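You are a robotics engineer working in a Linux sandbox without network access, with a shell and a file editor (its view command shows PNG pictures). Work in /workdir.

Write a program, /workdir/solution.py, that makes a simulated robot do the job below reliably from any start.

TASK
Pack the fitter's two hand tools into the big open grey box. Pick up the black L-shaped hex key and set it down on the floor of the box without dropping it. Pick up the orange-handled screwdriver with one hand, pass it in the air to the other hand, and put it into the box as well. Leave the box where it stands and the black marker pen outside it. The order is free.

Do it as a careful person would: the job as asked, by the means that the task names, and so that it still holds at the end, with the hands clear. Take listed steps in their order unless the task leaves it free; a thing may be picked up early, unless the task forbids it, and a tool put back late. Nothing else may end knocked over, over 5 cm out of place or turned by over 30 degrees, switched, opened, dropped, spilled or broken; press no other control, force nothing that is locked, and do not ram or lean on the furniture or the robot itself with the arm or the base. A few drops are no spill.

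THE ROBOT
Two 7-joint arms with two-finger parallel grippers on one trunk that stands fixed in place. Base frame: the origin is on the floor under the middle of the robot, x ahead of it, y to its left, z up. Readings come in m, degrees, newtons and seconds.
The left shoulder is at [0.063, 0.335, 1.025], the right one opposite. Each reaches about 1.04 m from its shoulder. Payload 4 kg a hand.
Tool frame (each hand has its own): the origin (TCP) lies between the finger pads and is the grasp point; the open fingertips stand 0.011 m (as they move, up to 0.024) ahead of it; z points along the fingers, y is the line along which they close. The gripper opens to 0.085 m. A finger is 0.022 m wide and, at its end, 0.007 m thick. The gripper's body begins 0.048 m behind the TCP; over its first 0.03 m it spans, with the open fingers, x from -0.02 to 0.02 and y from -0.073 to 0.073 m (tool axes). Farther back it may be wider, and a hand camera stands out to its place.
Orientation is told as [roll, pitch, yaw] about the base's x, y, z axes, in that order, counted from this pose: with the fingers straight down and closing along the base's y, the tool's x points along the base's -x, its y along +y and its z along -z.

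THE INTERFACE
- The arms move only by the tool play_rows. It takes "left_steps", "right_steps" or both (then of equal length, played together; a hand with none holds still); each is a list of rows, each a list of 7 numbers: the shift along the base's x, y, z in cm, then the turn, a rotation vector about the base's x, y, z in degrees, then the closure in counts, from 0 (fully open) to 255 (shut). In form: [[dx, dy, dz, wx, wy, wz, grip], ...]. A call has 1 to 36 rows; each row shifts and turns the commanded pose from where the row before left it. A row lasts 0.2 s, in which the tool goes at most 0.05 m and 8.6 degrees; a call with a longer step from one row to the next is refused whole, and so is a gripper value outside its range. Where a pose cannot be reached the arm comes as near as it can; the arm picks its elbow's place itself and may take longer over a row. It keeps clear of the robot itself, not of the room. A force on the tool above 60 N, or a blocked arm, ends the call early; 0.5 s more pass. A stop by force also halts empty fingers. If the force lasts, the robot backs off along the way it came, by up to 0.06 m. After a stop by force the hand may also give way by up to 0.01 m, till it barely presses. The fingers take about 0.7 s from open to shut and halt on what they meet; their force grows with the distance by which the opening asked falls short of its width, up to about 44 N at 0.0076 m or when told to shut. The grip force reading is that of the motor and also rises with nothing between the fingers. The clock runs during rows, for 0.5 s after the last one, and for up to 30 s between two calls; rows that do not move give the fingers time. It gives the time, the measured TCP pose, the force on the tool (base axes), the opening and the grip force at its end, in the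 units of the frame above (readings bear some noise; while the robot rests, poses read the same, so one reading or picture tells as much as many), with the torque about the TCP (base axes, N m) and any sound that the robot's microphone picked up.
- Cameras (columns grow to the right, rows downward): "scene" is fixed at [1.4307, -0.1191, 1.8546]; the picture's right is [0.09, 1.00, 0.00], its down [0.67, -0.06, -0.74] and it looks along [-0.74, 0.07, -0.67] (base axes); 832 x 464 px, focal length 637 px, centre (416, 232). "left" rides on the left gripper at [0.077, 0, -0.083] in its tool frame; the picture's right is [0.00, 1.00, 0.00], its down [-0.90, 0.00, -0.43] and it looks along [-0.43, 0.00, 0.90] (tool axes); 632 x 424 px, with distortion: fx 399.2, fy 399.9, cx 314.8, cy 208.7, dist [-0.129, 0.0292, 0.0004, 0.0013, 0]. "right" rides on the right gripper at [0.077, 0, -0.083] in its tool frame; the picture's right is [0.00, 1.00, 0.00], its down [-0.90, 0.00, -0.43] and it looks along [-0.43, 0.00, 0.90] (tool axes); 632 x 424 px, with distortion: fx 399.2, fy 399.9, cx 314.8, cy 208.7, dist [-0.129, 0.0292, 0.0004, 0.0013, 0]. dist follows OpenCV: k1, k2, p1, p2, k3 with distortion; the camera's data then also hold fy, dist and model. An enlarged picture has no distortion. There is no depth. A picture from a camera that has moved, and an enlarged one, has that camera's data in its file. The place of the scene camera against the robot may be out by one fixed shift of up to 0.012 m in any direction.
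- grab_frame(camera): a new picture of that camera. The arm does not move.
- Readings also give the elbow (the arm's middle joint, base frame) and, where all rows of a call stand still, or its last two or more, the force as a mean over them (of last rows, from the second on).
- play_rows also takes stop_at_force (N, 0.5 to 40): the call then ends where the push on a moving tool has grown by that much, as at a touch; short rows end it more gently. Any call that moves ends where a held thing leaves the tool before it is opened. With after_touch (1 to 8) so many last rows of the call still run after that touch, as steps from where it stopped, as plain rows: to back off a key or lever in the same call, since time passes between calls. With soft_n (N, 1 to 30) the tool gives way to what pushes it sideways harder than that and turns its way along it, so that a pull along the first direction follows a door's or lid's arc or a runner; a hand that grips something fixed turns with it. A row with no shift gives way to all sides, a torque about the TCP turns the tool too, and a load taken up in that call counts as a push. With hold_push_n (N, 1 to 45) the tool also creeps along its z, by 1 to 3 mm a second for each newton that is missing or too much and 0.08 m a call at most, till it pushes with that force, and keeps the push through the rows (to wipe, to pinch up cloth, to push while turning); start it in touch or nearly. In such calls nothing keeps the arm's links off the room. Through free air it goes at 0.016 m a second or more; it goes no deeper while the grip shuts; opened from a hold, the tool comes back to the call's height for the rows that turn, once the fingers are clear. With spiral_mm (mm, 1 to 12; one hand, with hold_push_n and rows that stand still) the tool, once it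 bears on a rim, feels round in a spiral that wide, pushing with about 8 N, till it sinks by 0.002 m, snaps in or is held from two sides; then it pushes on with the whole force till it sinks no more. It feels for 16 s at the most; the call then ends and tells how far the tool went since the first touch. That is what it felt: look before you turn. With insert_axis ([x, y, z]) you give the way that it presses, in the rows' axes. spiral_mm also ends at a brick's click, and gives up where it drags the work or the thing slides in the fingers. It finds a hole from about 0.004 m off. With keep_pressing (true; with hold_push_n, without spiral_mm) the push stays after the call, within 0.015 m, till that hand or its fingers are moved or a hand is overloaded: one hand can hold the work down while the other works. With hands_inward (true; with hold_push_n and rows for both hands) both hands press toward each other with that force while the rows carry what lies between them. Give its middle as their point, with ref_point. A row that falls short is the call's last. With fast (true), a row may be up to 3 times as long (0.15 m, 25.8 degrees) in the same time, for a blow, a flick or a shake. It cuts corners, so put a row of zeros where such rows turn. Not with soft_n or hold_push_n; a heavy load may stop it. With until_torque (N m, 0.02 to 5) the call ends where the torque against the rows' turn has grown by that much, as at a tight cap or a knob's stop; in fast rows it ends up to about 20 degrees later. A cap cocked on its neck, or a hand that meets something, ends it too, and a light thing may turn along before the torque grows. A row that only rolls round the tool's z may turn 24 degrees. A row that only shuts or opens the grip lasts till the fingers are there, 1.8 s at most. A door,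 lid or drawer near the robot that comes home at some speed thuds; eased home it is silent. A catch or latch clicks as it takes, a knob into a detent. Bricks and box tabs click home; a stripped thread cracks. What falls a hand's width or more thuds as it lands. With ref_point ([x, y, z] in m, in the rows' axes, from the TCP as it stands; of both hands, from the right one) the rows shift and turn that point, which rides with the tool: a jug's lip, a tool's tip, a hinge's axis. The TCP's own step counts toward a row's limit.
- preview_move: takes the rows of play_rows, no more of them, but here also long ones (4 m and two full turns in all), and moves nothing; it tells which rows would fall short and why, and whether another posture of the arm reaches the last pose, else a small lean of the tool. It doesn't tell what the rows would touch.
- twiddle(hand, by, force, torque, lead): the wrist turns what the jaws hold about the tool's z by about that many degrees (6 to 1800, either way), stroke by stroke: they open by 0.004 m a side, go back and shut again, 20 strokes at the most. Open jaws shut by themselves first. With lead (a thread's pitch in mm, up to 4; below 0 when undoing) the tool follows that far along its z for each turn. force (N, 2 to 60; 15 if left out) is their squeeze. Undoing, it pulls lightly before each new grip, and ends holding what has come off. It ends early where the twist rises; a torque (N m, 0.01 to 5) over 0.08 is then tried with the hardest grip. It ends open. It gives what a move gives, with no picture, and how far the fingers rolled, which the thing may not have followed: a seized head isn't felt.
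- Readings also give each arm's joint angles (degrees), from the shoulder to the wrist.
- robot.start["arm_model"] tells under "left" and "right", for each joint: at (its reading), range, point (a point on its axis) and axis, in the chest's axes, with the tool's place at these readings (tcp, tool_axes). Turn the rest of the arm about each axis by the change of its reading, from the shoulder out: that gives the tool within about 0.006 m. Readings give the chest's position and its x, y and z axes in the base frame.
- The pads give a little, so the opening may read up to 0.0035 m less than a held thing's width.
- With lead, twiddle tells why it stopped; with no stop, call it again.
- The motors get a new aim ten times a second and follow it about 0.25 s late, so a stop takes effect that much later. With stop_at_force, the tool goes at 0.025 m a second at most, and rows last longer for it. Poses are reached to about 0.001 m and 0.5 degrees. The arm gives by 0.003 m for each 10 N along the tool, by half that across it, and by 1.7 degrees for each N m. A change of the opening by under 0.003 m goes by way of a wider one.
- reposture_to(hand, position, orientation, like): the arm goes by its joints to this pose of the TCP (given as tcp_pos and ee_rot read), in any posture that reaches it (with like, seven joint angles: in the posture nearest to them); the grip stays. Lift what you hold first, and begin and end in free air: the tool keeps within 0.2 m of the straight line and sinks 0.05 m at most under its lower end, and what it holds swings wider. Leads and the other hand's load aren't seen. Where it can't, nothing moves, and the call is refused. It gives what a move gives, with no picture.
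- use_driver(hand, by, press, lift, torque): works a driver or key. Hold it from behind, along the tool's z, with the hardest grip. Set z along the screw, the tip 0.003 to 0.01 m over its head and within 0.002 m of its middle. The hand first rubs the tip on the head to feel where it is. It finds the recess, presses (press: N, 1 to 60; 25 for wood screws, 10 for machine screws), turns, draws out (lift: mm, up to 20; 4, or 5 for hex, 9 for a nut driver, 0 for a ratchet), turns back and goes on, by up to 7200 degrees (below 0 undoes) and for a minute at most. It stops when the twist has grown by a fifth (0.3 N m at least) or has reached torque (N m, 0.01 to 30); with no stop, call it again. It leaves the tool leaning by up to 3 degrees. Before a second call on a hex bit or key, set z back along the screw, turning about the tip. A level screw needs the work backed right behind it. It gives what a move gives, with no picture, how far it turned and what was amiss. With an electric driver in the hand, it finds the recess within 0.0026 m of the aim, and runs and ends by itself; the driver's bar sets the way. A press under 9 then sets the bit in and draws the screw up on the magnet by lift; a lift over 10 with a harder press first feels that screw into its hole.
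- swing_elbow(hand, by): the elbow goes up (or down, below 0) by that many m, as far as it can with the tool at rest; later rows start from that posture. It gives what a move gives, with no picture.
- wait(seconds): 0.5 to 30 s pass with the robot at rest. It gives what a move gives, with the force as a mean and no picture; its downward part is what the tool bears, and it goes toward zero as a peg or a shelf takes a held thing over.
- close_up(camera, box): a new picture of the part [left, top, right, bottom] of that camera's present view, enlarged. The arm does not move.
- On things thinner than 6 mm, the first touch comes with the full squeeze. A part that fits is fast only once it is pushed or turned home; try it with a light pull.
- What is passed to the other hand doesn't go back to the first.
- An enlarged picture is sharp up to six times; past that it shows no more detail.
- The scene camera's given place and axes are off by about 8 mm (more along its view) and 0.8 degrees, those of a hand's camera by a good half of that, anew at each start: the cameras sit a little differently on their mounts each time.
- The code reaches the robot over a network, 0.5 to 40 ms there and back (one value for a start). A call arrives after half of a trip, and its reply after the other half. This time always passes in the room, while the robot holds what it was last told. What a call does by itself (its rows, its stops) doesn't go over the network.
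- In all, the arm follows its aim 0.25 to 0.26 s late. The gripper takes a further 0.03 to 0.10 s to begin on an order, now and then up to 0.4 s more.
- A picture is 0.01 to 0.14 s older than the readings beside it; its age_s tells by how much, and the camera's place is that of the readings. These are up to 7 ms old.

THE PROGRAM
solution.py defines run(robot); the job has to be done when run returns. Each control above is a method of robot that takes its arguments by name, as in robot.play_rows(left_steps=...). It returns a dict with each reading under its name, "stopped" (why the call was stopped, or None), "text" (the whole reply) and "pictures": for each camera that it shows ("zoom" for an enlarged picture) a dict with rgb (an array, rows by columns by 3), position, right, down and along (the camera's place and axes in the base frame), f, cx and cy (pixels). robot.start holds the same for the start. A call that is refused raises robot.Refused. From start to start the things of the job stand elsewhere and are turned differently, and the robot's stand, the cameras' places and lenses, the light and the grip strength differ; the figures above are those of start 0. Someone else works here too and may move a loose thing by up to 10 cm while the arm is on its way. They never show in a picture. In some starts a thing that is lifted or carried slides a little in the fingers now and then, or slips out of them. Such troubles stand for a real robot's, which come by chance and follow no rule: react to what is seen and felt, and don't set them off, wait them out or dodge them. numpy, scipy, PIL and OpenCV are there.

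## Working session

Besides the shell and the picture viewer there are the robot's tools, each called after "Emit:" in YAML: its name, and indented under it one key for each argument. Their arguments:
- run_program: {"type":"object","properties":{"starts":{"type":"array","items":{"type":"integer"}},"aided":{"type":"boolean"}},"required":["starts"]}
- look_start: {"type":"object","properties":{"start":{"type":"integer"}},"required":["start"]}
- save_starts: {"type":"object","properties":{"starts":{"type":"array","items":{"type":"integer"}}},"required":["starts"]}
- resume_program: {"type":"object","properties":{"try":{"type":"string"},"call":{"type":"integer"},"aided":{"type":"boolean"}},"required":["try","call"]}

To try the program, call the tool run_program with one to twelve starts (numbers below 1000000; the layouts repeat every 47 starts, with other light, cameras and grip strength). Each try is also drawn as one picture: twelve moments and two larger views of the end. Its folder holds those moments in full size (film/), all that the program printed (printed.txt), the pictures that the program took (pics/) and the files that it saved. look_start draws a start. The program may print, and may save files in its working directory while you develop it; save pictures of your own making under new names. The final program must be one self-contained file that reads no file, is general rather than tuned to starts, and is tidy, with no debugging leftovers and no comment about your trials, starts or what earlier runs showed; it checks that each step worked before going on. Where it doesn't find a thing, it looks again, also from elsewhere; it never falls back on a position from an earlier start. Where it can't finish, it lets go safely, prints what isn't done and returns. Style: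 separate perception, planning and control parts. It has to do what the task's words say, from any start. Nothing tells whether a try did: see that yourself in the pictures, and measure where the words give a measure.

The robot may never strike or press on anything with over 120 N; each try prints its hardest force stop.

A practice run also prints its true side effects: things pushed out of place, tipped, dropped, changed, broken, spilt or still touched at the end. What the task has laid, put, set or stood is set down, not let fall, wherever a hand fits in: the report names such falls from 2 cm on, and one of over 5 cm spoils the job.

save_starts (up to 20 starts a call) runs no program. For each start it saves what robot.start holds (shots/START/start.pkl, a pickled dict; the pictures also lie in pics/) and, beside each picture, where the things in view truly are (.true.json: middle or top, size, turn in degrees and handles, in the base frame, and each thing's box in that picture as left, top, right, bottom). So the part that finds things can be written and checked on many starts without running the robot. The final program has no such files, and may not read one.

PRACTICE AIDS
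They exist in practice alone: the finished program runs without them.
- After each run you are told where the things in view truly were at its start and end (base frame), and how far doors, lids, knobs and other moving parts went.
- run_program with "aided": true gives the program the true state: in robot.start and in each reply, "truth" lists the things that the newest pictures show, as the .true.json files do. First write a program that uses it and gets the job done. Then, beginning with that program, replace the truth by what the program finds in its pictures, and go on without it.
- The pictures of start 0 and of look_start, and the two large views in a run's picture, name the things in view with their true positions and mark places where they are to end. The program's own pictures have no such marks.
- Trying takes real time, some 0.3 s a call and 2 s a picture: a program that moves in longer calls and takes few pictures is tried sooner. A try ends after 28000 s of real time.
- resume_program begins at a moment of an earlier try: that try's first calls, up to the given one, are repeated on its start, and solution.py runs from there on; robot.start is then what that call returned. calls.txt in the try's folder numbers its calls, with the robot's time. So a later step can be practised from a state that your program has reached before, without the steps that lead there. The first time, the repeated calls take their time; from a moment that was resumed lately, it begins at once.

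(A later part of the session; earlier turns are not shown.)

```bash
cd /workdir && cat src/22_find.py src/24_map.py
```

```text
WORK_LOW, WORK_HIGH = (0.25, -0.8), (1.3, 0.65)  # the part of the bench that the arms can reach
SAME_PLACE = 0.012                               # two sightings that differ by less are of one thing


@dataclass
class Sighting:
    pose: Pose
    score: float


def best_of(sightings, least=0.0):
    return max((s for s in sightings if s and s.score > least), key=lambda s: s.score, default=None)


def likeliest(shape, sightings, expected=None, doubted=()):
    """The place that is borne out best, given the sightings in each view, with its support as the score.

    What only looks like the tool stands higher than it, and so seems to move from view to view.
    """
    def support(pose):
        def same(other):
            return other is not None and shape.apart(other, pose) < SAME_PLACE

        scores = np.array([max((s.score for s in seen if same(s.pose)), default=0) for seen in sightings])
        return (np.sum(np.maximum(scores - 0.45, 0) ** 1.5) + 0.15 * same(expected)) * 0.4 ** sum(map(same, doubted))

    return best_of(Sighting(s.pose, support(s.pose) + 0.01 * s.score) for seen in sightings for s in seen)


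def search_grid(near, step, radius):
    if near is None:
        return Grid(WORK_LOW, WORK_HIGH, step)
    return Grid(near[:2] - radius, near[:2] + radius, step)


def ground_under(box, point):
    return BOX_FLOOR_Z if box_distance(box, point, BOX_RIM_OUT) < -0.01 else BENCH_Z


def onto_ground(view, box, pose, shape):
    """A tool's pose, moved along the line of sight to the height at which it would lie there."""
    sight = pose.out(shape.middle) - view.pose.p
    return pose.shifted(sight / sight[2] * (ground_under(box, pose.out(shape.middle)) + shape.height - pose.p[2]))


def laid_flat(box, pose, shape):
    """How a tool would lie if it came straight down from this pose."""
    side = -1 if pose.R[2, 2] < 0 else 1
    z = ground_under(box, pose.out(shape.middle)) + shape.height
    return Pose(np.r_[pose.p[:2], z], turn(pose.yaw * UP) * (1, side, side))


def seen_through_opening(view, box, points):
    sight = points - view.pose.p
    return box_distance(box, view.pose.p + sight / sight[..., 2:] * min(BOX_RIM_Z - view.pose.p[2], 0), BOX_RIM_IN) < 0


def best_placements(grid, anchors, stations, count):
    """Tries a flat pattern at each anchor cell and at all turns; returns the best distinct ones.

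    `stations` lists (map, points): the pattern scores the maps' values at its points.
    """
    cells = np.argwhere(anchors)
    if not len(cells):
        return []
    cells = cells[::1 + len(cells) // 12000]
    yaws = np.radians(np.arange(0, 360, 3))
    scores = np.zeros((len(yaws), len(cells)), np.float32)
    border = 60
    for values, points in stations:
        padded = np.pad(values.astype(np.float32), border)
        flat, stride = padded.ravel(), np.array([padded.shape[1], 1])
        base = (cells + border) @ stride
        for row, yaw in zip(scores, yaws):
            for offset in np.round(points @ turn(yaw * UP)[:2, :2].T / grid.step).astype(int) @ stride:
                row += flat[base + offset]
    top, turns, found = scores.max(axis=0), scores.argmax(axis=0), []
    while len(found) < count and top.max() > 0:
        best = np.argmax(top)
        found.append((*grid.place(cells[best]), yaws[turns[best]]))
        top[np.linalg.norm(cells - cells[best], axis=1) * grid.step < 0.015] = 0
    return found


# ---------------------------------------------------------------- the hex key

def key_stations():
    """Points on the key's middle line, each followed by four points of the ground around it."""
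    aside = (0, 0.0065, -0.0065, 0.012, -0.012)
    rows = [[(x, d) for d in aside] for x in np.linspace(0.018, KEY_LONG - 0.005, 10)]
    rows += [[(d, y) for d in aside] for y in np.linspace(0.016, KEY_SHORT - 0.004, 4)]
    rows += [[(0.0022 + d, 0.0022 + d) for d in (0, 0.007, -0.005, 0.011, -0.009)],
             [(KEY_LONG + d, 0) for d in (-0.002, 0.003, 0.004, 0.006, 0.010)],
             [(0, KEY_SHORT + d) for d in (-0.002, 0.003, 0.004, 0.006, 0.010)]]
    return np.pad(np.array(rows), ((0, 0), (0, 0), (0, 1)))


KEY_STATIONS = key_stations()
KEY_CROSS = np.array([[0, 1, 0]] * 10 + [[1, 0, 0]] * 4 + [[0.7, 0.7, 0], [0, 1, 0], [1, 0, 0]]) * 0.0015


def fit_key(view, pose, if_hidden=0.0):
    """Slides and turns the key on the ground till its middle line is darkest, and scores it.

    A station counts if it is dark and the ground beside it is as light as elsewhere round the key.
    """
    def posed(v):
        return pose.nudged([v[0], v[1], 0, 0, 0, v[2] / 0.05])

    line = KEY_STATIONS[:, 0]
    points = np.stack([line, line + KEY_CROSS, line - KEY_CROSS, KEY_STATIONS[:, 1], KEY_STATIONS[:, 2]], 1)

    def misfit(v):
        pixels = view.project(posed(v).out(points))
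        grey = view.read(view.grey, pixels) + 8
        contrast = 1 - grey[:, :3].mean(axis=1) / grey[:, 3:].min(axis=1)
        return -np.sum(np.maximum(contrast, 0) * view.sees(pixels).all(axis=1))

    options = dict(initial_simplex=np.r_[np.zeros((1, 3)), 0.002 * np.eye(3)], xatol=1e-4, fatol=1e-2)
    pose = posed(optimize.minimize(misfit, np.zeros(3), method="Nelder-Mead", options=options).x)
    pixels = view.project(pose.out(KEY_STATIONS))
    grey = view.read(view.grey, pixels) + 8
    seen = view.sees(pixels)
    shade = grey / np.percentile(grey[:, 1:][seen[:, 1:] | ~seen[:, 1:].any()], 65)
    black = np.clip(((0.9 if pose.p[2] > BOX_FLOOR_Z else 0.68) - shade[:, 0]) / 0.12, 0, 1)
    thin = np.clip((0.9 - shade[:, 0] / shade[:, 1:3].min(axis=1)) / 0.18, 0, 1)
    plain = np.where(seen, np.clip((0.45 - np.abs(np.log(shade))) / 0.15, 0, 1), 0.7)
    sides = np.minimum(plain[:, 1:3], plain[:, 3:])
    marks = black * thin * (0.35 + 0.45 * sides.max(axis=1) + 0.2 * sides.min(axis=1))
    marks[-2:] *= np.clip((grey[-2:, 1:4].min(axis=1) / grey[-2:, 0] - 1.1) / 0.2, 0, 1)
    marks[~seen[:, :3].all(axis=1)] = if_hidden
    return Sighting(pose, 0.5 * marks[:10].mean() + 0.35 * marks[10:14].mean() + 0.15 * marks[14:].mean())


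def find_key(view, box, expected=None):
    """The sightings of a thin dark L on the bare bench or the box's floor, near the expected pose if any."""
    grid = search_grid(expected and expected.p, 0.002, 0.22)
    points = grid.points(BENCH_Z + KEY_RADIUS)
    pixels = view.project(points)
    grey, seen = view.read(view.grey, pixels) + 8, view.sees(pixels)
    ground = cv2.dilate(view.read(bare_bench(view, box).astype(np.uint8), pixels, 0), disc(13)) > 0
    ground |= (box_distance(box, points, BOX_FLOOR) < 0) & seen_through_opening(view, box, points)
    thin = np.minimum(1 - grey / cv2.morphologyEx(grey, cv2.MORPH_CLOSE, disc(7)), 0.4) * (seen & ground)
    busy = np.minimum(1 - grey / cv2.dilate(grey, np.ones((15, 15))), 0.4)
    fits = [fit_key(view, expected)] if expected else []
    for side in (1, -1):
        stations = KEY_STATIONS[..., :2] * (1, side)
        pattern = [(thin, stations[:, 0]), (-0.2 * busy, stations[:, 3:].reshape(-1, 2))]
        for x, y, yaw in best_placements(grid, thin > 0.08, pattern, 4):
            start = Pose(np.array([x, y, BENCH_Z + KEY_RADIUS]), turn(yaw * UP) * (1, side, side))
            fits.append(fit_key(view, onto_ground(view, box, start, KEY)))
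    return [fit for fit in fits if fit.score > 0.55]


# ---------------------------------------------------------------- the screwdriver


def orange_map(view):
    """From 0 to 1, how nearly each pixel has the handle's orange."""
    rgb = cv2.GaussianBlur(view.rgb, (0, 0), 0.6)
    plain = rgb[(np.ptp(rgb, axis=2) < 0.25 * view.grey) & (view.grey > 70) & (rgb.max(axis=2) < 250)]
    if len(plain) > 1000:
        cast = np.median(plain / plain.mean(axis=1, keepdims=True), axis=0)
        rgb = rgb / cast
    red, green, blue = np.moveaxis(rgb, 2, 0)
    warm = (red - blue) / (red + 12)
    hue = (green - blue) / np.maximum(red - blue, 1)
    return (np.clip((warm - 0.2) / 0.2, 0, 1) * np.clip((hue - 0.08) / 0.1, 0, 1)
            * np.clip((0.64 - hue) / 0.1, 0, 1)).astype(np.float32)


def driver_rings(pose):
    angles = np.linspace(0, 2 * np.pi, 20, endpoint=False)
    x, radius = DRIVER_PROFILE.T[..., None]
    return pose.out(np.stack([x + 0 * angles, radius * np.cos(angles), radius * np.sin(angles)], -1))


def draw_orange(view, pose, corner, shape):
    """The orange of the handle as the camera would see it, in a window of the picture."""
    fine = 3
    rings = driver_rings(pose)[:-1]
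    pixels = np.round(((view.project(rings) - corner + 0.5) * fine - 0.5) * 16).astype(np.int32)
    middles = (DRIVER_PROFILE[:-2, 0] + DRIVER_PROFILE[1:-1, 0]) / 2
    canvas = np.zeros((shape[0] * fine, shape[1] * fine), np.uint8)
    for part in np.argsort(-np.abs(middles - pose.into(view.pose.p)[0])):
        shade = 0 if DRIVER_DARK[0] < middles[part] < DRIVER_DARK[1] else 255
        cv2.fillConvexPoly(canvas, cv2.convexHull(pixels[part:part + 2].reshape(-1, 2)), shade, cv2.LINE_8, 4)
    return cv2.resize(canvas, shape[::-1], interpolation=cv2.INTER_AREA) / np.float32(255)


def fit_driver(views, pose, moves, spread=0.03):
    """Moves the screwdriver till its orange parts match the views.

    Each row of `moves` is a unit of one way in which it may move: a shift and a rotation vector,
    about the handle's middle and in the base's axes. The score is the overlap that is reached.
    """
    middle = pose.out([-0.05, 0, 0])

    def posed(v):
        shift, rotvec = np.split(v @ moves, 2)
        return Pose(middle + shift + turn(rotvec) @ (pose.p - middle), turn(rotvec) @ pose.R)

    windows = []
    for view in views:
        outline = view.project(driver_rings(pose)[:-1]).reshape(-1, 2)
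        scale = view.focal[0] / np.linalg.norm(middle - view.pose.p)
        low = np.maximum(outline.min(axis=0) - 0.025 * scale, 0).astype(int)
        high = np.minimum(outline.max(axis=0) + 0.025 * scale, view.grey.shape[::-1]).astype(int)
        if np.all(high - low > 8):
            part = np.s_[low[1]:high[1], low[0]:high[0]]
            windows.append((view, low, orange_map(view)[part] * view.open[part], view.open[part], scale))
    if not windows:
        return Sighting(pose, 0.0)

    def drawn(v):
        return [draw_orange(view, posed(v), low, seen.shape) * open_ for view, low, seen, open_, _ in windows]

    def misfit(v, blur):
        parts = [v / spread]
        for image, (_, _, seen, _, scale) in zip(drawn(v), windows):
            coarse = cv2.resize(image - seen, None, fx=700 / max(scale, 700), fy=700 / max(scale, 700),
                                interpolation=cv2.INTER_AREA)
            parts.append(cv2.GaussianBlur(coarse, (0, 0), blur * min(scale, 700)).ravel())
        return np.concatenate(parts)

    v = np.zeros(len(moves))
    for blur in (0.006, 0.006, 0.006, 0.003, 0.003, 0.0012, 0.0012, 0.0012):
        slopes = [(misfit(v + step, blur) - misfit(v - step, blur)) / blur for step in np.eye(len(v)) * blur / 2]
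        v -= np.clip(np.linalg.lstsq(np.transpose(slopes), misfit(v, blur), rcond=None)[0], -2 * blur, 2 * blur)
    both = either = 0
    for image, (_, _, seen, _, scale) in zip(drawn(v), windows):
        close = cv2.dilate(image, np.ones((int(0.012 * scale) | 1,) * 2)) > 0.5
        both += np.minimum(image, seen).sum() / scale ** 2
        either += np.maximum(image, seen * close).sum() / scale ** 2
    return Sighting(posed(v), both / max(either, 5e-4))


def plane_moves(normal, first):
    """Two shifts in a plane and the turn about its normal."""
    none = np.zeros(3)
    return np.array([np.r_[first, none], np.r_[np.cross(normal, first), none], np.r_[none, normal / 0.04]])


def find_held_driver(views, hand, expected):
    """The screwdriver between a hand's pads, where it may have slid and tilted."""
    moves, best = plane_moves(hand.R[:, 1], hand.R[:, 0]), None
    for tilt, slide in sorted(product((0, -0.3, 0.3, -0.6, 0.6), (0, -0.025, 0.025)), key=np.linalg.norm):
        start = hand.nudged([0, 0, 0, 0, tilt, 0]) @ hand.inverse() @ expected.nudged([slide, 0, 0, 0, 0, 0])
        best = best_of([best, fit_driver(views, start, moves)])
        if best and best.score > 0.75:
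            break
    return best_of([best], 0.55)


def shows_parts(view, pose, orange, dark):
    """From 0 to 1, how well the least clear of shaft, neck, grip and cap shows; a hidden one half counts."""
    eye = unit(pose.into(view.pose.p) * (0, 1, 1))
    around = rotate(turn(np.outer((-0.9, -0.5, 0.5, 0.9), (1, 0, 0))), eye)
    across = np.outer(np.linspace(-0.008, 0.008, 17), np.cross((1, 0, 0), eye))
    pixels = view.project(pose.out(np.outer(np.linspace(0.02, 0.06, 5), (1, 0, 0))[:, None] + across))
    stripe = np.clip(np.ptp(np.log(view.read(view.grey, pixels) + 15), axis=1) / 0.15 - 1, 0, 1)
    marks = [np.where(view.sees(pixels).all(axis=1), stripe, 0.38).mean()]
    for places, colour in (((-0.018, -0.009), orange), ((-0.04, -0.056, -0.072), dark), ((-0.09, -0.093), orange)):
        points = np.concatenate([(x, 0, 0) + np.interp(x, *DRIVER_PROFILE.T) * around for x in places])
        pixels = view.project(pose.out(points))
        marks.append(np.where(view.sees(pixels), view.read(colour, pixels), 0.38).mean())
    return min(1, 2 * min(marks))


def find_driver(view, box, expected=None):
    """The sightings of a handle with two orange ends and a black grip, near the expected pose if any."""
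    z = BENCH_Z + DRIVER_RADIUS
    grid = search_grid(expected and expected.p, 0.003, 0.25)
    pixels = view.project(grid.points(z))
    orange = orange_map(view) * view.open
    dark = np.clip(2.5 - 2.5 * view.grey / np.percentile(view.grey[view.open > 0], 80), 0, 1) * (1 - orange) * view.open
    flat_orange, flat_dark = (view.read(colour.astype(np.float32), pixels, 0) for colour in (orange, dark))
    neck = list(product((-0.008, 0, 0.008), (-0.007, 0.007)))
    cap = [(x, side * y) for x, y in ((-0.079, 0.012), (-0.083, 0.010), (-0.085, 0.004)) for side in (1, -1)]
    grip = list(product((-0.02, -0.042, -0.066), (-0.007, 0.007)))
    pattern = [(flat_orange, np.array(neck + cap)), (flat_dark - flat_orange, np.array(grip))]
    starts = [onto_ground(view, box, Pose.flat(x, y, z, yaw).nudged([0.012, 0, 0, 0, 0, 0]), DRIVER)
              for x, y, yaw in best_placements(grid, flat_orange > 0.5, pattern, 4)]
    fits = [fit_driver([view], start, plane_moves(UP, start.R[:, 0])) for start in starts + [expected] * bool(expected)]
    for fit in fits:
        fit.score *= shows_parts(view, fit.pose, orange, dark.astype(np.float32))
    return [fit for fit in fits if fit.score > 0.55]


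def still_there(view, shape, pose):
    """Whether a tool shows, as far as the fingers let it, where it was."""
    fit = fit_key(view, pose, 0.5) if shape is KEY else fit_driver([view], pose, plane_moves(UP, pose.R[:, 0]))
    return fit.score > (0.38 if shape is KEY else 0.55) and shape.apart(fit.pose, pose) < SAME_PLACE


# ---------------------------------------------------------------- the box


def rim_outline():
    """Points, tangents, outward directions and brightness steps of the rim's straight edges."""
    rows = []
    for (half, sign), axis, side in product(((BOX_RIM_OUT - 0.001, 0), (BOX_RIM_IN, 1)), (0, 1), (1, -1)):
        outward, tangent = side * np.eye(3)[axis], np.eye(3)[1 - axis]
        length = BOX_RIM_OUT[1 - axis] - 0.03
        for s in np.arange(-length, length + 0.001, 0.01):
            rows.append(np.r_[outward * half[axis] + s * tangent + BOX_HEIGHT * UP, tangent, outward, sign])
    rows = np.array(rows)
    return rows[:, :3], rows[:, 3:6], rows[:, 6:9], rows[:, 9]


def rim_places(view, near, count=4):
    """The likeliest poses of the box: where straight edges at the rim's height form its outline."""
    grid = search_grid(near, 0.005, 0.4)
    fine = Grid(grid.low, grid.place(np.array(grid.shape) - 0.5), grid.step / 2)
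    pixels = view.project(fine.points(BOX_RIM_Z))
    grey = cv2.GaussianBlur(np.log(view.read(view.grey, pixels) + 15), (0, 0), 0.8)
    slope = np.array(np.gradient(grey)) * cv2.erode(view.sees(pixels).astype(np.uint8), np.ones((5, 5)))
    points, _, outward, signs = rim_outline()
    border, found = 54, []
    total = np.zeros((90,) + grid.shape, np.float32)
    for scores, yaw in zip(total, np.radians(np.arange(0, 180, 2))):
        R = turn(yaw * UP)
        cells = np.round(points @ R.T / grid.step).astype(int)[:, :2] + border
        for axis in (0, 1):
            across, along = np.tensordot(R[:2, [axis, 1 - axis]].T, slope, 1)
            edge = np.clip((np.abs(across) - 2.5 * np.abs(along)) / 0.015, 0, 1).astype(np.float32)
            up, down = (np.pad(cv2.dilate(edge * (side * across > 0), np.ones((2, 2)))[::2, ::2], border)
                        for side in (1, -1))
            either = 0.5 * (up + down)
            for (i, j), side, sign in list(zip(cells, outward[:, axis], signs))[::2]:
                if side:
                    scores += (either if sign == 0 else up if side > 0 else down)[i:i + grid.shape[0], j:j + grid.shape[1]]
    for _ in range(count):
        k, i, j = np.unravel_index(np.argmax(total), total.shape)
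        found.append(Pose.flat(*grid.place((i, j)), BENCH_Z, np.radians(2 * k)))
        total[np.arange(k - 4, k + 5) % 90, max(i - 3, 0):i + 4, max(j - 3, 0):j + 4] = 0
    return found


def fit_box(view, pose):
    """Fits the box to the rim's edges. The score tells how much of the rim, seen or not, agrees."""
    points, tangents, outward, signs = rim_outline()
    v = np.array([*pose.p[:2], pose.yaw])
    scale = view.focal[0] / np.linalg.norm(pose.p + BOX_HEIGHT * UP - view.pose.p)
    for reach in (0.010, 0.006, 0.004):
        pose = Pose.flat(v[0], v[1], BENCH_Z, v[2])
        pixels, normals = outline_normals(view, pose.out(points), tangents @ pose.R.T, outward @ pose.R.T)
        found, strength = find_edges(view, np.log(view.grey + 15), pixels, normals, signs, max(2, round(reach * scale)))
        seen = view.sees(pixels)
        clear = seen & (strength > 0.008)

        def misfit(v):
            at = view.project(Pose.flat(v[0], v[1], BENCH_Z, v[2]).out(points))
            return np.sum((at - found) * normals, axis=1) * clear / scale

        fit = optimize.least_squares(misfit, v, loss="cauchy", f_scale=0.0015, x_scale=(1, 1, 5))
        v = fit.x
    agree = clear & (np.abs(fit.fun) < 0.0025)
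    fixed = min(agree[outward[:, axis] != 0].sum() for axis in (0, 1)) >= 20
    return Sighting(Pose.flat(v[0], v[1], BENCH_Z, v[2]), fixed * agree.sum() / max(seen.sum(), 0.6 * len(seen)))


def find_box(view, near=None):
    return best_of((fit_box(view, pose) for pose in rim_places(view, near)), 0.4)


def box_has_moved(view, was):
    """Whether the box shows clearly elsewhere than the same camera showed it before."""
    def in_place(fit):
        return np.linalg.norm(fit.pose.p - was.p) + 0.2 * abs(np.sin(fit.pose.yaw - was.yaw)) < 0.02

    unmoved = fit_box(view, was)
    if unmoved.score > 0.6 and in_place(unmoved):
        return False
    found = best_of([find_box(view, was.p)], max(0.55, unmoved.score * in_place(unmoved) + 0.15))
    return found is not None and not in_place(found)
# ---------------------------------------------------------------- the bench and what stands on it

def bare_bench(view, box, tools=()):
    """The pixels that show the bench: the largest light, even patch and its soft shadows.

    The given tools, each as its spheres, count as part of the bench.
    """
    logs = cv2.GaussianBlur(np.log(view.rgb + 15), (0, 0), 1.2)
    level = logs.mean(axis=2)
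    slope = np.hypot(*np.gradient(level))
    usable = (view.open > 0) & ~view.covered(box.out(BOX_CORNERS))
    even = cv2.morphologyEx((usable & (slope < 0.012)).astype(np.uint8), cv2.MORPH_OPEN, disc(9))
    count, labels = cv2.connectedComponents(even, connectivity=4)
    if count < 2:
        return np.zeros_like(usable)
    patch = labels == 1 + np.argmax(np.bincount(labels.ravel(), view.grey.ravel() ** 2)[1:])
    off = logs - np.median(logs[patch], axis=0)
    tint = np.linalg.norm(off - off.mean(axis=2, keepdims=True), axis=2)
    shadow = usable & (slope < 0.04) & (tint < 0.09) & (off.mean(axis=2) > -0.75)
    lying = np.zeros(level.shape, np.uint8)
    for spheres in tools:
        sizes = (spheres[:, 3] + 0.005) * view.focal[0] / np.linalg.norm(spheres[:, :3] - view.pose.p, axis=1)
        for pixel, size in zip(view.project(spheres[:, :3]), sizes):
            cv2.circle(lying, np.round(pixel).astype(int), int(size), 1, -1)
    level[lying > 0] = np.median(level[patch])
    patch = (patch & shadow) | (lying > 0)
    for _ in range(18):
        patch |= shadow & (level < cv2.dilate(np.where(patch, level, 0), disc(3)) + 0.003)
    patch = cv2.morphologyEx(patch.astype(np.uint8), cv2.MORPH_CLOSE, disc(5))
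    return cv2.dilate(patch, disc(5)) > 0 if patch.mean() > 0.1 else np.zeros_like(usable)


class BenchMap:
    """The space just above the bench. A point is free once the bench was seen through it."""

    def __init__(self):
        self.grid = Grid((0.33, -0.72), (1.0, 0.45), 0.004)
        self.heights = BENCH_Z + np.arange(0, CLUTTER_HEIGHT + 0.001, self.grid.step)
        self.free = np.zeros(self.heights.shape + self.grid.shape, bool)
        self.room = np.zeros(self.free.shape)
        self.front = self.grid.low[0]

    def add(self, views, box, tools):
        """Takes in views of the bench with the tools that lie there, each as its spheres."""
        for view in views:
            bench = bare_bench(view, box, tools).astype(np.float32)
            for layer, z in zip(self.free, self.heights):
                layer |= view.read(bench, view.project(self.grid.points(z)), 0) > 0.5
        ground = self.grid.points(BENCH_Z)
        self.front = ground[np.argmax(self.free[0].sum(axis=1) * self.grid.step > 0.15), 0, 0]
        empty = (box_distance(box, ground, BOX_RIM_OUT) < 0.02) | (ground[..., 0] < self.front + 0.012)
        standing = cv2.morphologyEx((~self.free[0] & ~empty).astype(np.uint8), cv2.MORPH_OPEN, disc(5))
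        overhung = ndimage.distance_transform_edt(standing == 0) * self.grid.step < OVERHANG
        self.room = (ndimage.distance_transform_edt(self.free | empty | ~overhung) - 0.5) * self.grid.step

    def distance(self, points):
        """How far the nearest thing on the bench may be, leaving out the box and the tools."""
        layer = (points[..., 2] - BENCH_Z) / self.grid.step
        level = ndimage.map_coordinates(self.room, [layer, *np.moveaxis(self.grid.cell(points), -1, 0)],
                                        order=1, mode="nearest")
        above = points[..., 2] - self.heights[-1]
        return np.where(above > 0, np.hypot(np.maximum(level, 0), above), level)
```

```bash
cd /workdir && cat src/30_plan.py
```

```text
# =====================================================================================
# Planning
# =====================================================================================

WRIST_TO_TCP = 0.3095
WRIST_REACH = 0.7325
LEAST_ROOM = 0.003       # no plan passes closer to anything than this
STAND_OFF = 0.10         # a hand comes straight at a tool from this far away


class Setback(Exception):
    """A step didn't work. The job goes on from the state that the step left."""

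    def __init__(self, what, weight=1):
        super().__init__(what)
        self.weight = weight


class Arm:
    """The kinematics of one arm, for stacks of postures. Plans keep the elbow up."""

    def __init__(self, start, hand):
        model = start["arm_model"][hand]
        chest = Pose(np.array(start["chest position"]), np.transpose(start["chest axes"]))
        self.hand, self.at, self.limits = hand, np.radians(model["at"]), np.radians(model["range"])
        self.points, self.axes = chest.out(np.array(model["point"])), unit(model["axis"]) @ chest.R.T
        self.tool = chest @ Pose(np.array(model["tcp"]), np.transpose(model["tool_axes"]))
        self.shoulder = np.r_[self.points[0, :2], self.points[1, 2]]
        self.tried = []  # goals that the hand was sent to; a second try had better differ from them

    def forward(self, q):
        """The tool's poses, and the points and axes of the joints."""
        link, points, axes = Pose.turned(UP, np.zeros(len(q))), [], []
        for point, axis, angle in zip(self.points, self.axes, (q - self.at).T):
            points.append(link.R @ point + link.p)
            axes.append(link.R @ axis)
            R = link.R @ turn(np.outer(angle, axis))
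            link = Pose(points[-1] - R @ point, R)
        return link @ self.tool, np.stack(points, axis=1), np.stack(axes, axis=1)

    def links(self, q):
        """Spheres along the upper arm and the forearm."""
        points = self.forward(q)[1]
        centres = np.concatenate([np.linspace(points[:, a], points[:, a + 2], 12, axis=1) for a in (1, 3)], axis=1)
        return np.pad(centres, ((0, 0), (0, 0), (0, 1)), constant_values=0.05)

    def to_wrist(self, poses):
        return poses.p - WRIST_TO_TCP * poses.R[..., 2] - self.shoulder

    def reaches(self, poses, but_for=0.0):
        return np.linalg.norm(self.to_wrist(poses), axis=-1) < WRIST_REACH + but_for

    def sameness(self, poses):
        """A cost for each pose, for being like the goals that were tried before."""
        ways = (poses.way_to(goal) for goal in self.tried)
        return sum(np.exp(-np.linalg.norm(shift, axis=1) / 0.03 - np.linalg.norm(rotvec, axis=1) / 0.6)
                   for shift, rotvec in ways)

    def pull_into_reach(self, poses):
        """The level shifts toward the shoulder that bring the poses just within reach."""
        wrist = self.to_wrist(poses)
        level = np.sqrt(np.maximum((WRIST_REACH - 1e-4) ** 2 - wrist[:, 2:] ** 2, 0))
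        wrist[:, 2] = 0
        return np.minimum(level - np.linalg.norm(wrist, axis=1, keepdims=True), 0) * unit(wrist)

    def rough_posture(self, poses):
        """The postures that would reach the poses if the links had no sideways offsets."""
        wrist = self.to_wrist(poses)
        upper, fore = np.linalg.norm(np.diff(self.points[1::2], axis=0), axis=1)
        span = np.clip(np.linalg.norm(wrist, axis=1), 0.2, upper + fore - 0.002)
        bend = np.arccos((span ** 2 - upper ** 2 - fore ** 2) / (2 * upper * fore))
        q = np.zeros((len(wrist), 7))
        ahead = np.cross(self.axes[1], UP)
        q[:, 0] = self.at[0] + self.axes[0, 2] * (np.arctan2(wrist[:, 1], wrist[:, 0]) - np.arctan2(ahead[1], ahead[0]))
        q[:, 1] = np.arccos(unit(wrist)[:, 2]) - np.arctan2(fore * np.sin(bend), upper + fore * np.cos(bend))
        q[:, 3] = bend
        straight, _, axes = self.forward(q)
        fingers, forearm = poses.R[..., 2], straight.R[..., 2]
        q[:, 4] = angle_about(axes[:, 4], axes[:, 5], np.cross(forearm, fingers))
        q[:, 5] = np.arccos(np.clip(np.sum(forearm * fingers, axis=1), -1, 1))
        return q

    def solve(self, poses):
        """The postures for the poses and a cost for nearness to the limits, infinite past them."""
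        q, moving = self.rough_posture(poses), [0, 1, 3, 4, 5]
        for _ in range(5):
            tool, points, axes = self.forward(q)
            miss = np.c_[poses.p - tool.p, poses.R[..., 2] - tool.R[..., 2]]
            slopes = np.concatenate([np.cross(axes, tool.p[:, None] - points),
                                     np.cross(axes, tool.R[:, None, :, 2])], axis=2)[:, moving]
            normal = slopes @ np.swapaxes(slopes, 1, 2) + 1e-5 * np.eye(5)
            q[:, moving] += np.clip(np.linalg.solve(normal, slopes @ miss[..., None])[..., 0], -0.3, 0.3)
        q[:, 6] = angle_about(axes[:, 6], tool.R[..., 0], poses.R[..., 0])
        margin = np.degrees(np.minimum(q - self.limits[:, 0], self.limits[:, 1] - q)) - (4, 4, 4, 6, 4, 4, 6)
        strain = np.sum(np.clip(1 - margin / (20, 20, 20, 30, 20, 20, 20), 0, 1) ** 2, axis=1)
        strain += 2 * np.maximum(np.abs(q[:, 4]) - 1, 0) ** 2 + 4 * np.maximum(0.5 - q[:, 5], 0) ** 2  # the wrist may flip
        return q, np.where((margin.min(axis=1) > 0) & (np.abs(miss).max(axis=1) < 0.001), strain, np.inf)


def angle_about(axis, start, end):
    """The angle from start, which is square to the axis, round that axis to end."""
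    return np.arctan2(np.sum(np.cross(start, end) * axis, axis=-1), np.sum(start * end, axis=-1))


class Room:
    """All that an arm has to keep clear of, but for the ground."""

    def __init__(self, bench, box, obstacles=()):
        self.bench, self.box, self.obstacles = bench, box, list(obstacles)
        self.groups = []
        for spheres in self.obstacles:
            sizes = np.round(spheres[:, 3], 2)
            self.groups += [(cKDTree(spheres[sizes == size, :3]), spheres[sizes == size, 3]) for size in set(sizes)]

    def including(self, *obstacles):
        return Room(self.bench, self.box, self.obstacles + list(obstacles))

    def gaps(self, spheres, far=0.05):
        """The gap between each sphere and the nearest thing; gaps wider than `far` aren't exact."""
        points, radii = spheres[..., :3], spheres[..., 3]
        above = points[..., 2] - BOX_RIM_Z
        if self.box is None:
            gaps = np.maximum(above, WORK_LOW[0] - points[..., 0]) - radii
        else:
            inner = BOX_RIM_IN + np.minimum(above, 0)[..., None] / BOX_HEIGHT * (BOX_RIM_IN - BOX_FLOOR)
            wall = np.maximum(box_distance(self.box, points, BOX_RIM_OUT), -box_distance(self.box, points, inner))
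            gaps = np.where(above > 0, np.hypot(np.maximum(wall, 0), above), wall)
            gaps = np.minimum(gaps, self.bench.distance(points)) - radii
        for tree, sizes in self.groups:
            span = (far + sizes.max() + radii)[..., None]
            near = np.all((points > tree.mins - span) & (points < tree.maxes + span), axis=-1)
            distance, nearest = tree.query(points[near])
            gaps[near] = np.minimum(gaps[near], distance - sizes[nearest] - radii[near])
        return gaps

    def clearance(self, arm, q, body):
        """The least gap in each posture, for the arm's links and the body that rides on its tool."""
        return self.gaps(np.concatenate([placed(arm.forward(q)[0], body), arm.links(q)], axis=1)).min(axis=1)

    def risk(self, points):
        """From 0 to 1, how badly placed a thing would be that fell from there."""
        aside = self.bench.distance(points * (1, 1, 0) + BENCH_Z * UP)
        risk = np.clip(1 - np.minimum(aside / 0.04, (points[..., 0] - self.bench.front) / 0.09), 0, 1)
        return risk * (box_distance(self.box, points, BOX_FLOOR) > 0)


def crowding(clearance, wanted):
    """The cost of passing closer to things than wanted."""
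    return np.where(clearance < LEAST_ROOM, np.inf, wanted / np.clip(clearance, LEAST_ROOM, wanted) - 1)


def cheapest(bounds, true_cost, patience=400):
    """The index with the lowest true cost, and that cost, given a lower bound for each."""
    best, lowest = None, np.inf
    for index in np.argsort(bounds)[:patience]:
        if not bounds[index] < lowest - 0.05:
            break
        cost = true_cost(index)
        if cost < lowest:
            best, lowest = index, cost
    return best, lowest


@dataclass
class Approach:
    """A straight way of a hand from an entry to a goal."""
    hand: str
    posture: np.ndarray  # at the entry
    entry: Pose
    goal: Pose
    cost: float

    def moved(self, by):
        return Approach(self.hand, self.posture, by @ self.entry, by @ self.goal, self.cost)

    def short_of_goal(self, distance):
        return self.goal.shifted(distance * unit(self.entry.p - self.goal.p))


class Approaches:
    """Many straight ways for one hand, each with a lower bound of its cost; infinite if that is over `most`."""

    def __init__(self, arm, room, goals, backs, costs, body, wanted, most=np.inf):
        self.arm, self.room, self.body, self.wanted = arm, room, body, wanted
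        self.goals, self.backs, self.entries = goals, backs, goals.shifted(backs)
        self.costs = np.where(arm.reaches(goals) & arm.reaches(self.entries), costs + arm.sameness(goals), np.inf)
        self.bounds, self.postures = np.zeros(len(costs)), np.zeros((2, len(costs), 7))
        for sample in (body[body[:, 3] > 0.03][::2], body[::19]):
            live = self.costs + self.bounds < most
            gaps = room.gaps(placed(goals[live], sample), wanted).min(axis=1)
            self.bounds[live] = np.maximum(self.bounds[live], crowding(gaps, wanted))
        for postures, poses in zip(self.postures, (self.entries, goals)):
            live = self.costs + self.bounds < most
            if live.any():
                postures[live], strain = arm.solve(poses[live])
                self.costs[live] += strain / 2
        self.bounds = np.where(self.costs + self.bounds < most, self.costs + self.bounds, np.inf)

    def cost(self, i):
        shares = np.linspace(0, 1, 2 + int(np.linalg.norm(self.backs[i]) / 0.02))
        body = placed(self.goals[i].shifted(np.outer(shares, self.backs[i])), self.body)
        links = self.arm.links(self.postures[:, i])
        clearance = min(self.room.gaps(body, self.wanted).min(), self.room.gaps(links, self.wanted).min() - 0.01)
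        return self.costs[i] + crowding(clearance, self.wanted)

    def take(self, i, cost):
        return Approach(self.arm.hand, self.postures[0, i], self.entries[i], self.goals[i], cost)


# ---------------------------------------------------------------- moving through free air

def eased(points, lengths):
    """Points, one a row, along a line of stretches that take so many rows; ends and bends are rounded."""
    marks = np.r_[0, np.cumsum(lengths + 1e-6)]
    times = np.linspace(0, marks[-1], int(marks[-1]) + 2)
    even = np.transpose([np.interp(times, marks, values) for values in np.transpose(points)])
    return ndimage.uniform_filter1d(np.pad(even, ((1, 1), (0, 0)), "edge"), 3, axis=0, mode="nearest")


def joint_path(arm, postures):
    """The postures, one a row, along straight lines in joint space."""
    fine = np.concatenate([np.linspace(a, b, 12) for a, b in zip(postures, postures[1:])])
    poses = arm.forward(fine)[0]
    shift, rotvec = poses[:-1].way_to(poses[1:])
    return eased(fine, np.maximum(np.linalg.norm(shift, axis=1) / 0.035, np.linalg.norm(rotvec, axis=1) / 0.125))


def tightness(arm, room, path, body, ends=(0, -1)):
    """A cost for how much closer a path passes to things than it has to, given the room at its ends."""
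    poses = arm.forward(path)[0]
    above = (placed(poses, body) @ (0, 0, 1, -1)).min(axis=1) - BENCH_Z
    clearance = np.minimum(room.clearance(arm, path, body), above)
    gone = np.cumsum(np.linalg.norm(np.diff(poses.p, axis=0, prepend=poses.p[:1]), axis=1))
    wanted = np.min([clearance[end] + 0.1 * np.abs(gone - gone[end]) for end in ends], axis=0)
    lack = np.max(np.minimum(wanted, 0.035) - clearance)
    return 40 * lack if lack < 0.004 or clearance.min() > 0.012 else np.inf


def ways_up(arm, room, posture, body):
    """For each of some heights, the posture up there that is reached best from the given one."""
    end, vias = arm.forward(posture[None])[0][0], []
    inward = np.arctan2(*(arm.shoulder - end.p)[1::-1])
    aside, side = combinations((0.04, 0.1), np.radians(np.arange(0, 360, 45)))
    aside, side = np.r_[0, aside], np.r_[0, side]
    for height in (0.95, 1.03, 1.09, 1.18, 1.28):
        if height > end.p[2]:
            q, strain = arm.solve(end.shifted((height - end.p[2]) * UP + aside[:, None] * heading(inward + side)))
            costs = 2 * aside + 0.3 * strain
            best, _ = cheapest(costs, lambda i: costs[i] + tightness(arm, room, np.linspace(posture, q[i], 12), body, (0,)))
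            vias += [] if best is None else [q[best]]
    return vias


def plan_route(arm, room, start, goal, body, load=None):
    """The postures, one a row, on a clear way between two of them. `load` is a held thing's middle."""
    detours = [[[]] + [[via] for via in ways_up(arm, room, end, body)] for end in (start, goal)]
    paths, efforts = [joint_path(arm, [start, *up, *down, goal]) for up, down in product(*detours)], []
    for path in paths:
        poses = arm.forward(path)[0]
        risk = 0 if load is None else room.risk(poses.out(load[None])[1:, 0])
        efforts.append(np.sum(np.linalg.norm(np.diff(poses.p, axis=0), axis=1) * (1 + 2 * risk) + 0.005))
    best, _ = cheapest(efforts, lambda i: efforts[i] + tightness(arm, room, paths[i], body))
    if best is None:
        raise Setback(f"no clear way for the {arm.hand} arm")
    return paths[best]


def legs_of(path):
    """A path cut into legs in each of which the arm's links roll only a little.

    The robot would rather swing its elbow than roll its forearm; between legs that can be put right.
    """
    rolled = np.cumsum(np.max(np.abs(np.diff(path, axis=0, prepend=path[:1]))[:, [2, 4]] * (0.6, 1), axis=1))
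    count = 1 + int(rolled[-1] / 0.7)
    return [leg for leg in np.split(path, np.searchsorted(rolled, rolled[-1] * np.arange(1, count) / count)) if len(leg)]


def plan_pose(arm, room, now, poses, costs, body):
    """The posture for the best of these poses in free air."""
    q, strain = arm.solve(poses)
    costs = costs + strain + 0.1 * np.abs(q - now).max(axis=1)
    best, _ = cheapest(costs, lambda i: costs[i] + crowding(room.clearance(arm, q[i:i + 1], body)[0] - 0.015, 0.03))
    if best is None:
        raise Setback(f"no free place for the {arm.hand} hand")
    return q[best]


def plan_look(arm, room, now, target, distance, body, spin=np.pi):
    """A posture whose camera looks at the target, as nearly from above as the arm can."""
    tilt, side, twist, nearer = combinations(np.radians(range(0, 50, 7)), np.radians((0, -50, 50)),
                                             np.radians(range(-180, 180, 45)), (1, 0.85))
    outward = np.arctan2(*(target - arm.shoulder)[1::-1])
    along = unit(np.tan(tilt)[:, None] * heading(outward + side) - UP)
    down = unit(np.cross(along, heading(spin + twist + np.pi / 2)))
    camera = Pose(target - (distance * nearer)[:, None] * along, np.stack([np.cross(down, along), down, along], -1))
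    costs = 3 * tilt + 0.1 * np.abs(side) + 0.7 * np.abs(twist) + 5 * (1 - nearer)
    return plan_pose(arm, room, now, camera @ Pose(CAMERA_IN_TOOL, CAMERA_AXES_IN_TOOL).inverse(), costs, body)


def resting_poses(arm):
    """Upright poses well above the bench on the arm's own side."""
    yaw = np.radians(np.arange(-180, 180, 30))
    return Pose.flat(0.42 + 0 * yaw, np.copysign(0.5, arm.shoulder[1]), 1.12, yaw) @ Pose(np.zeros(3), TOOL_DOWN)
```

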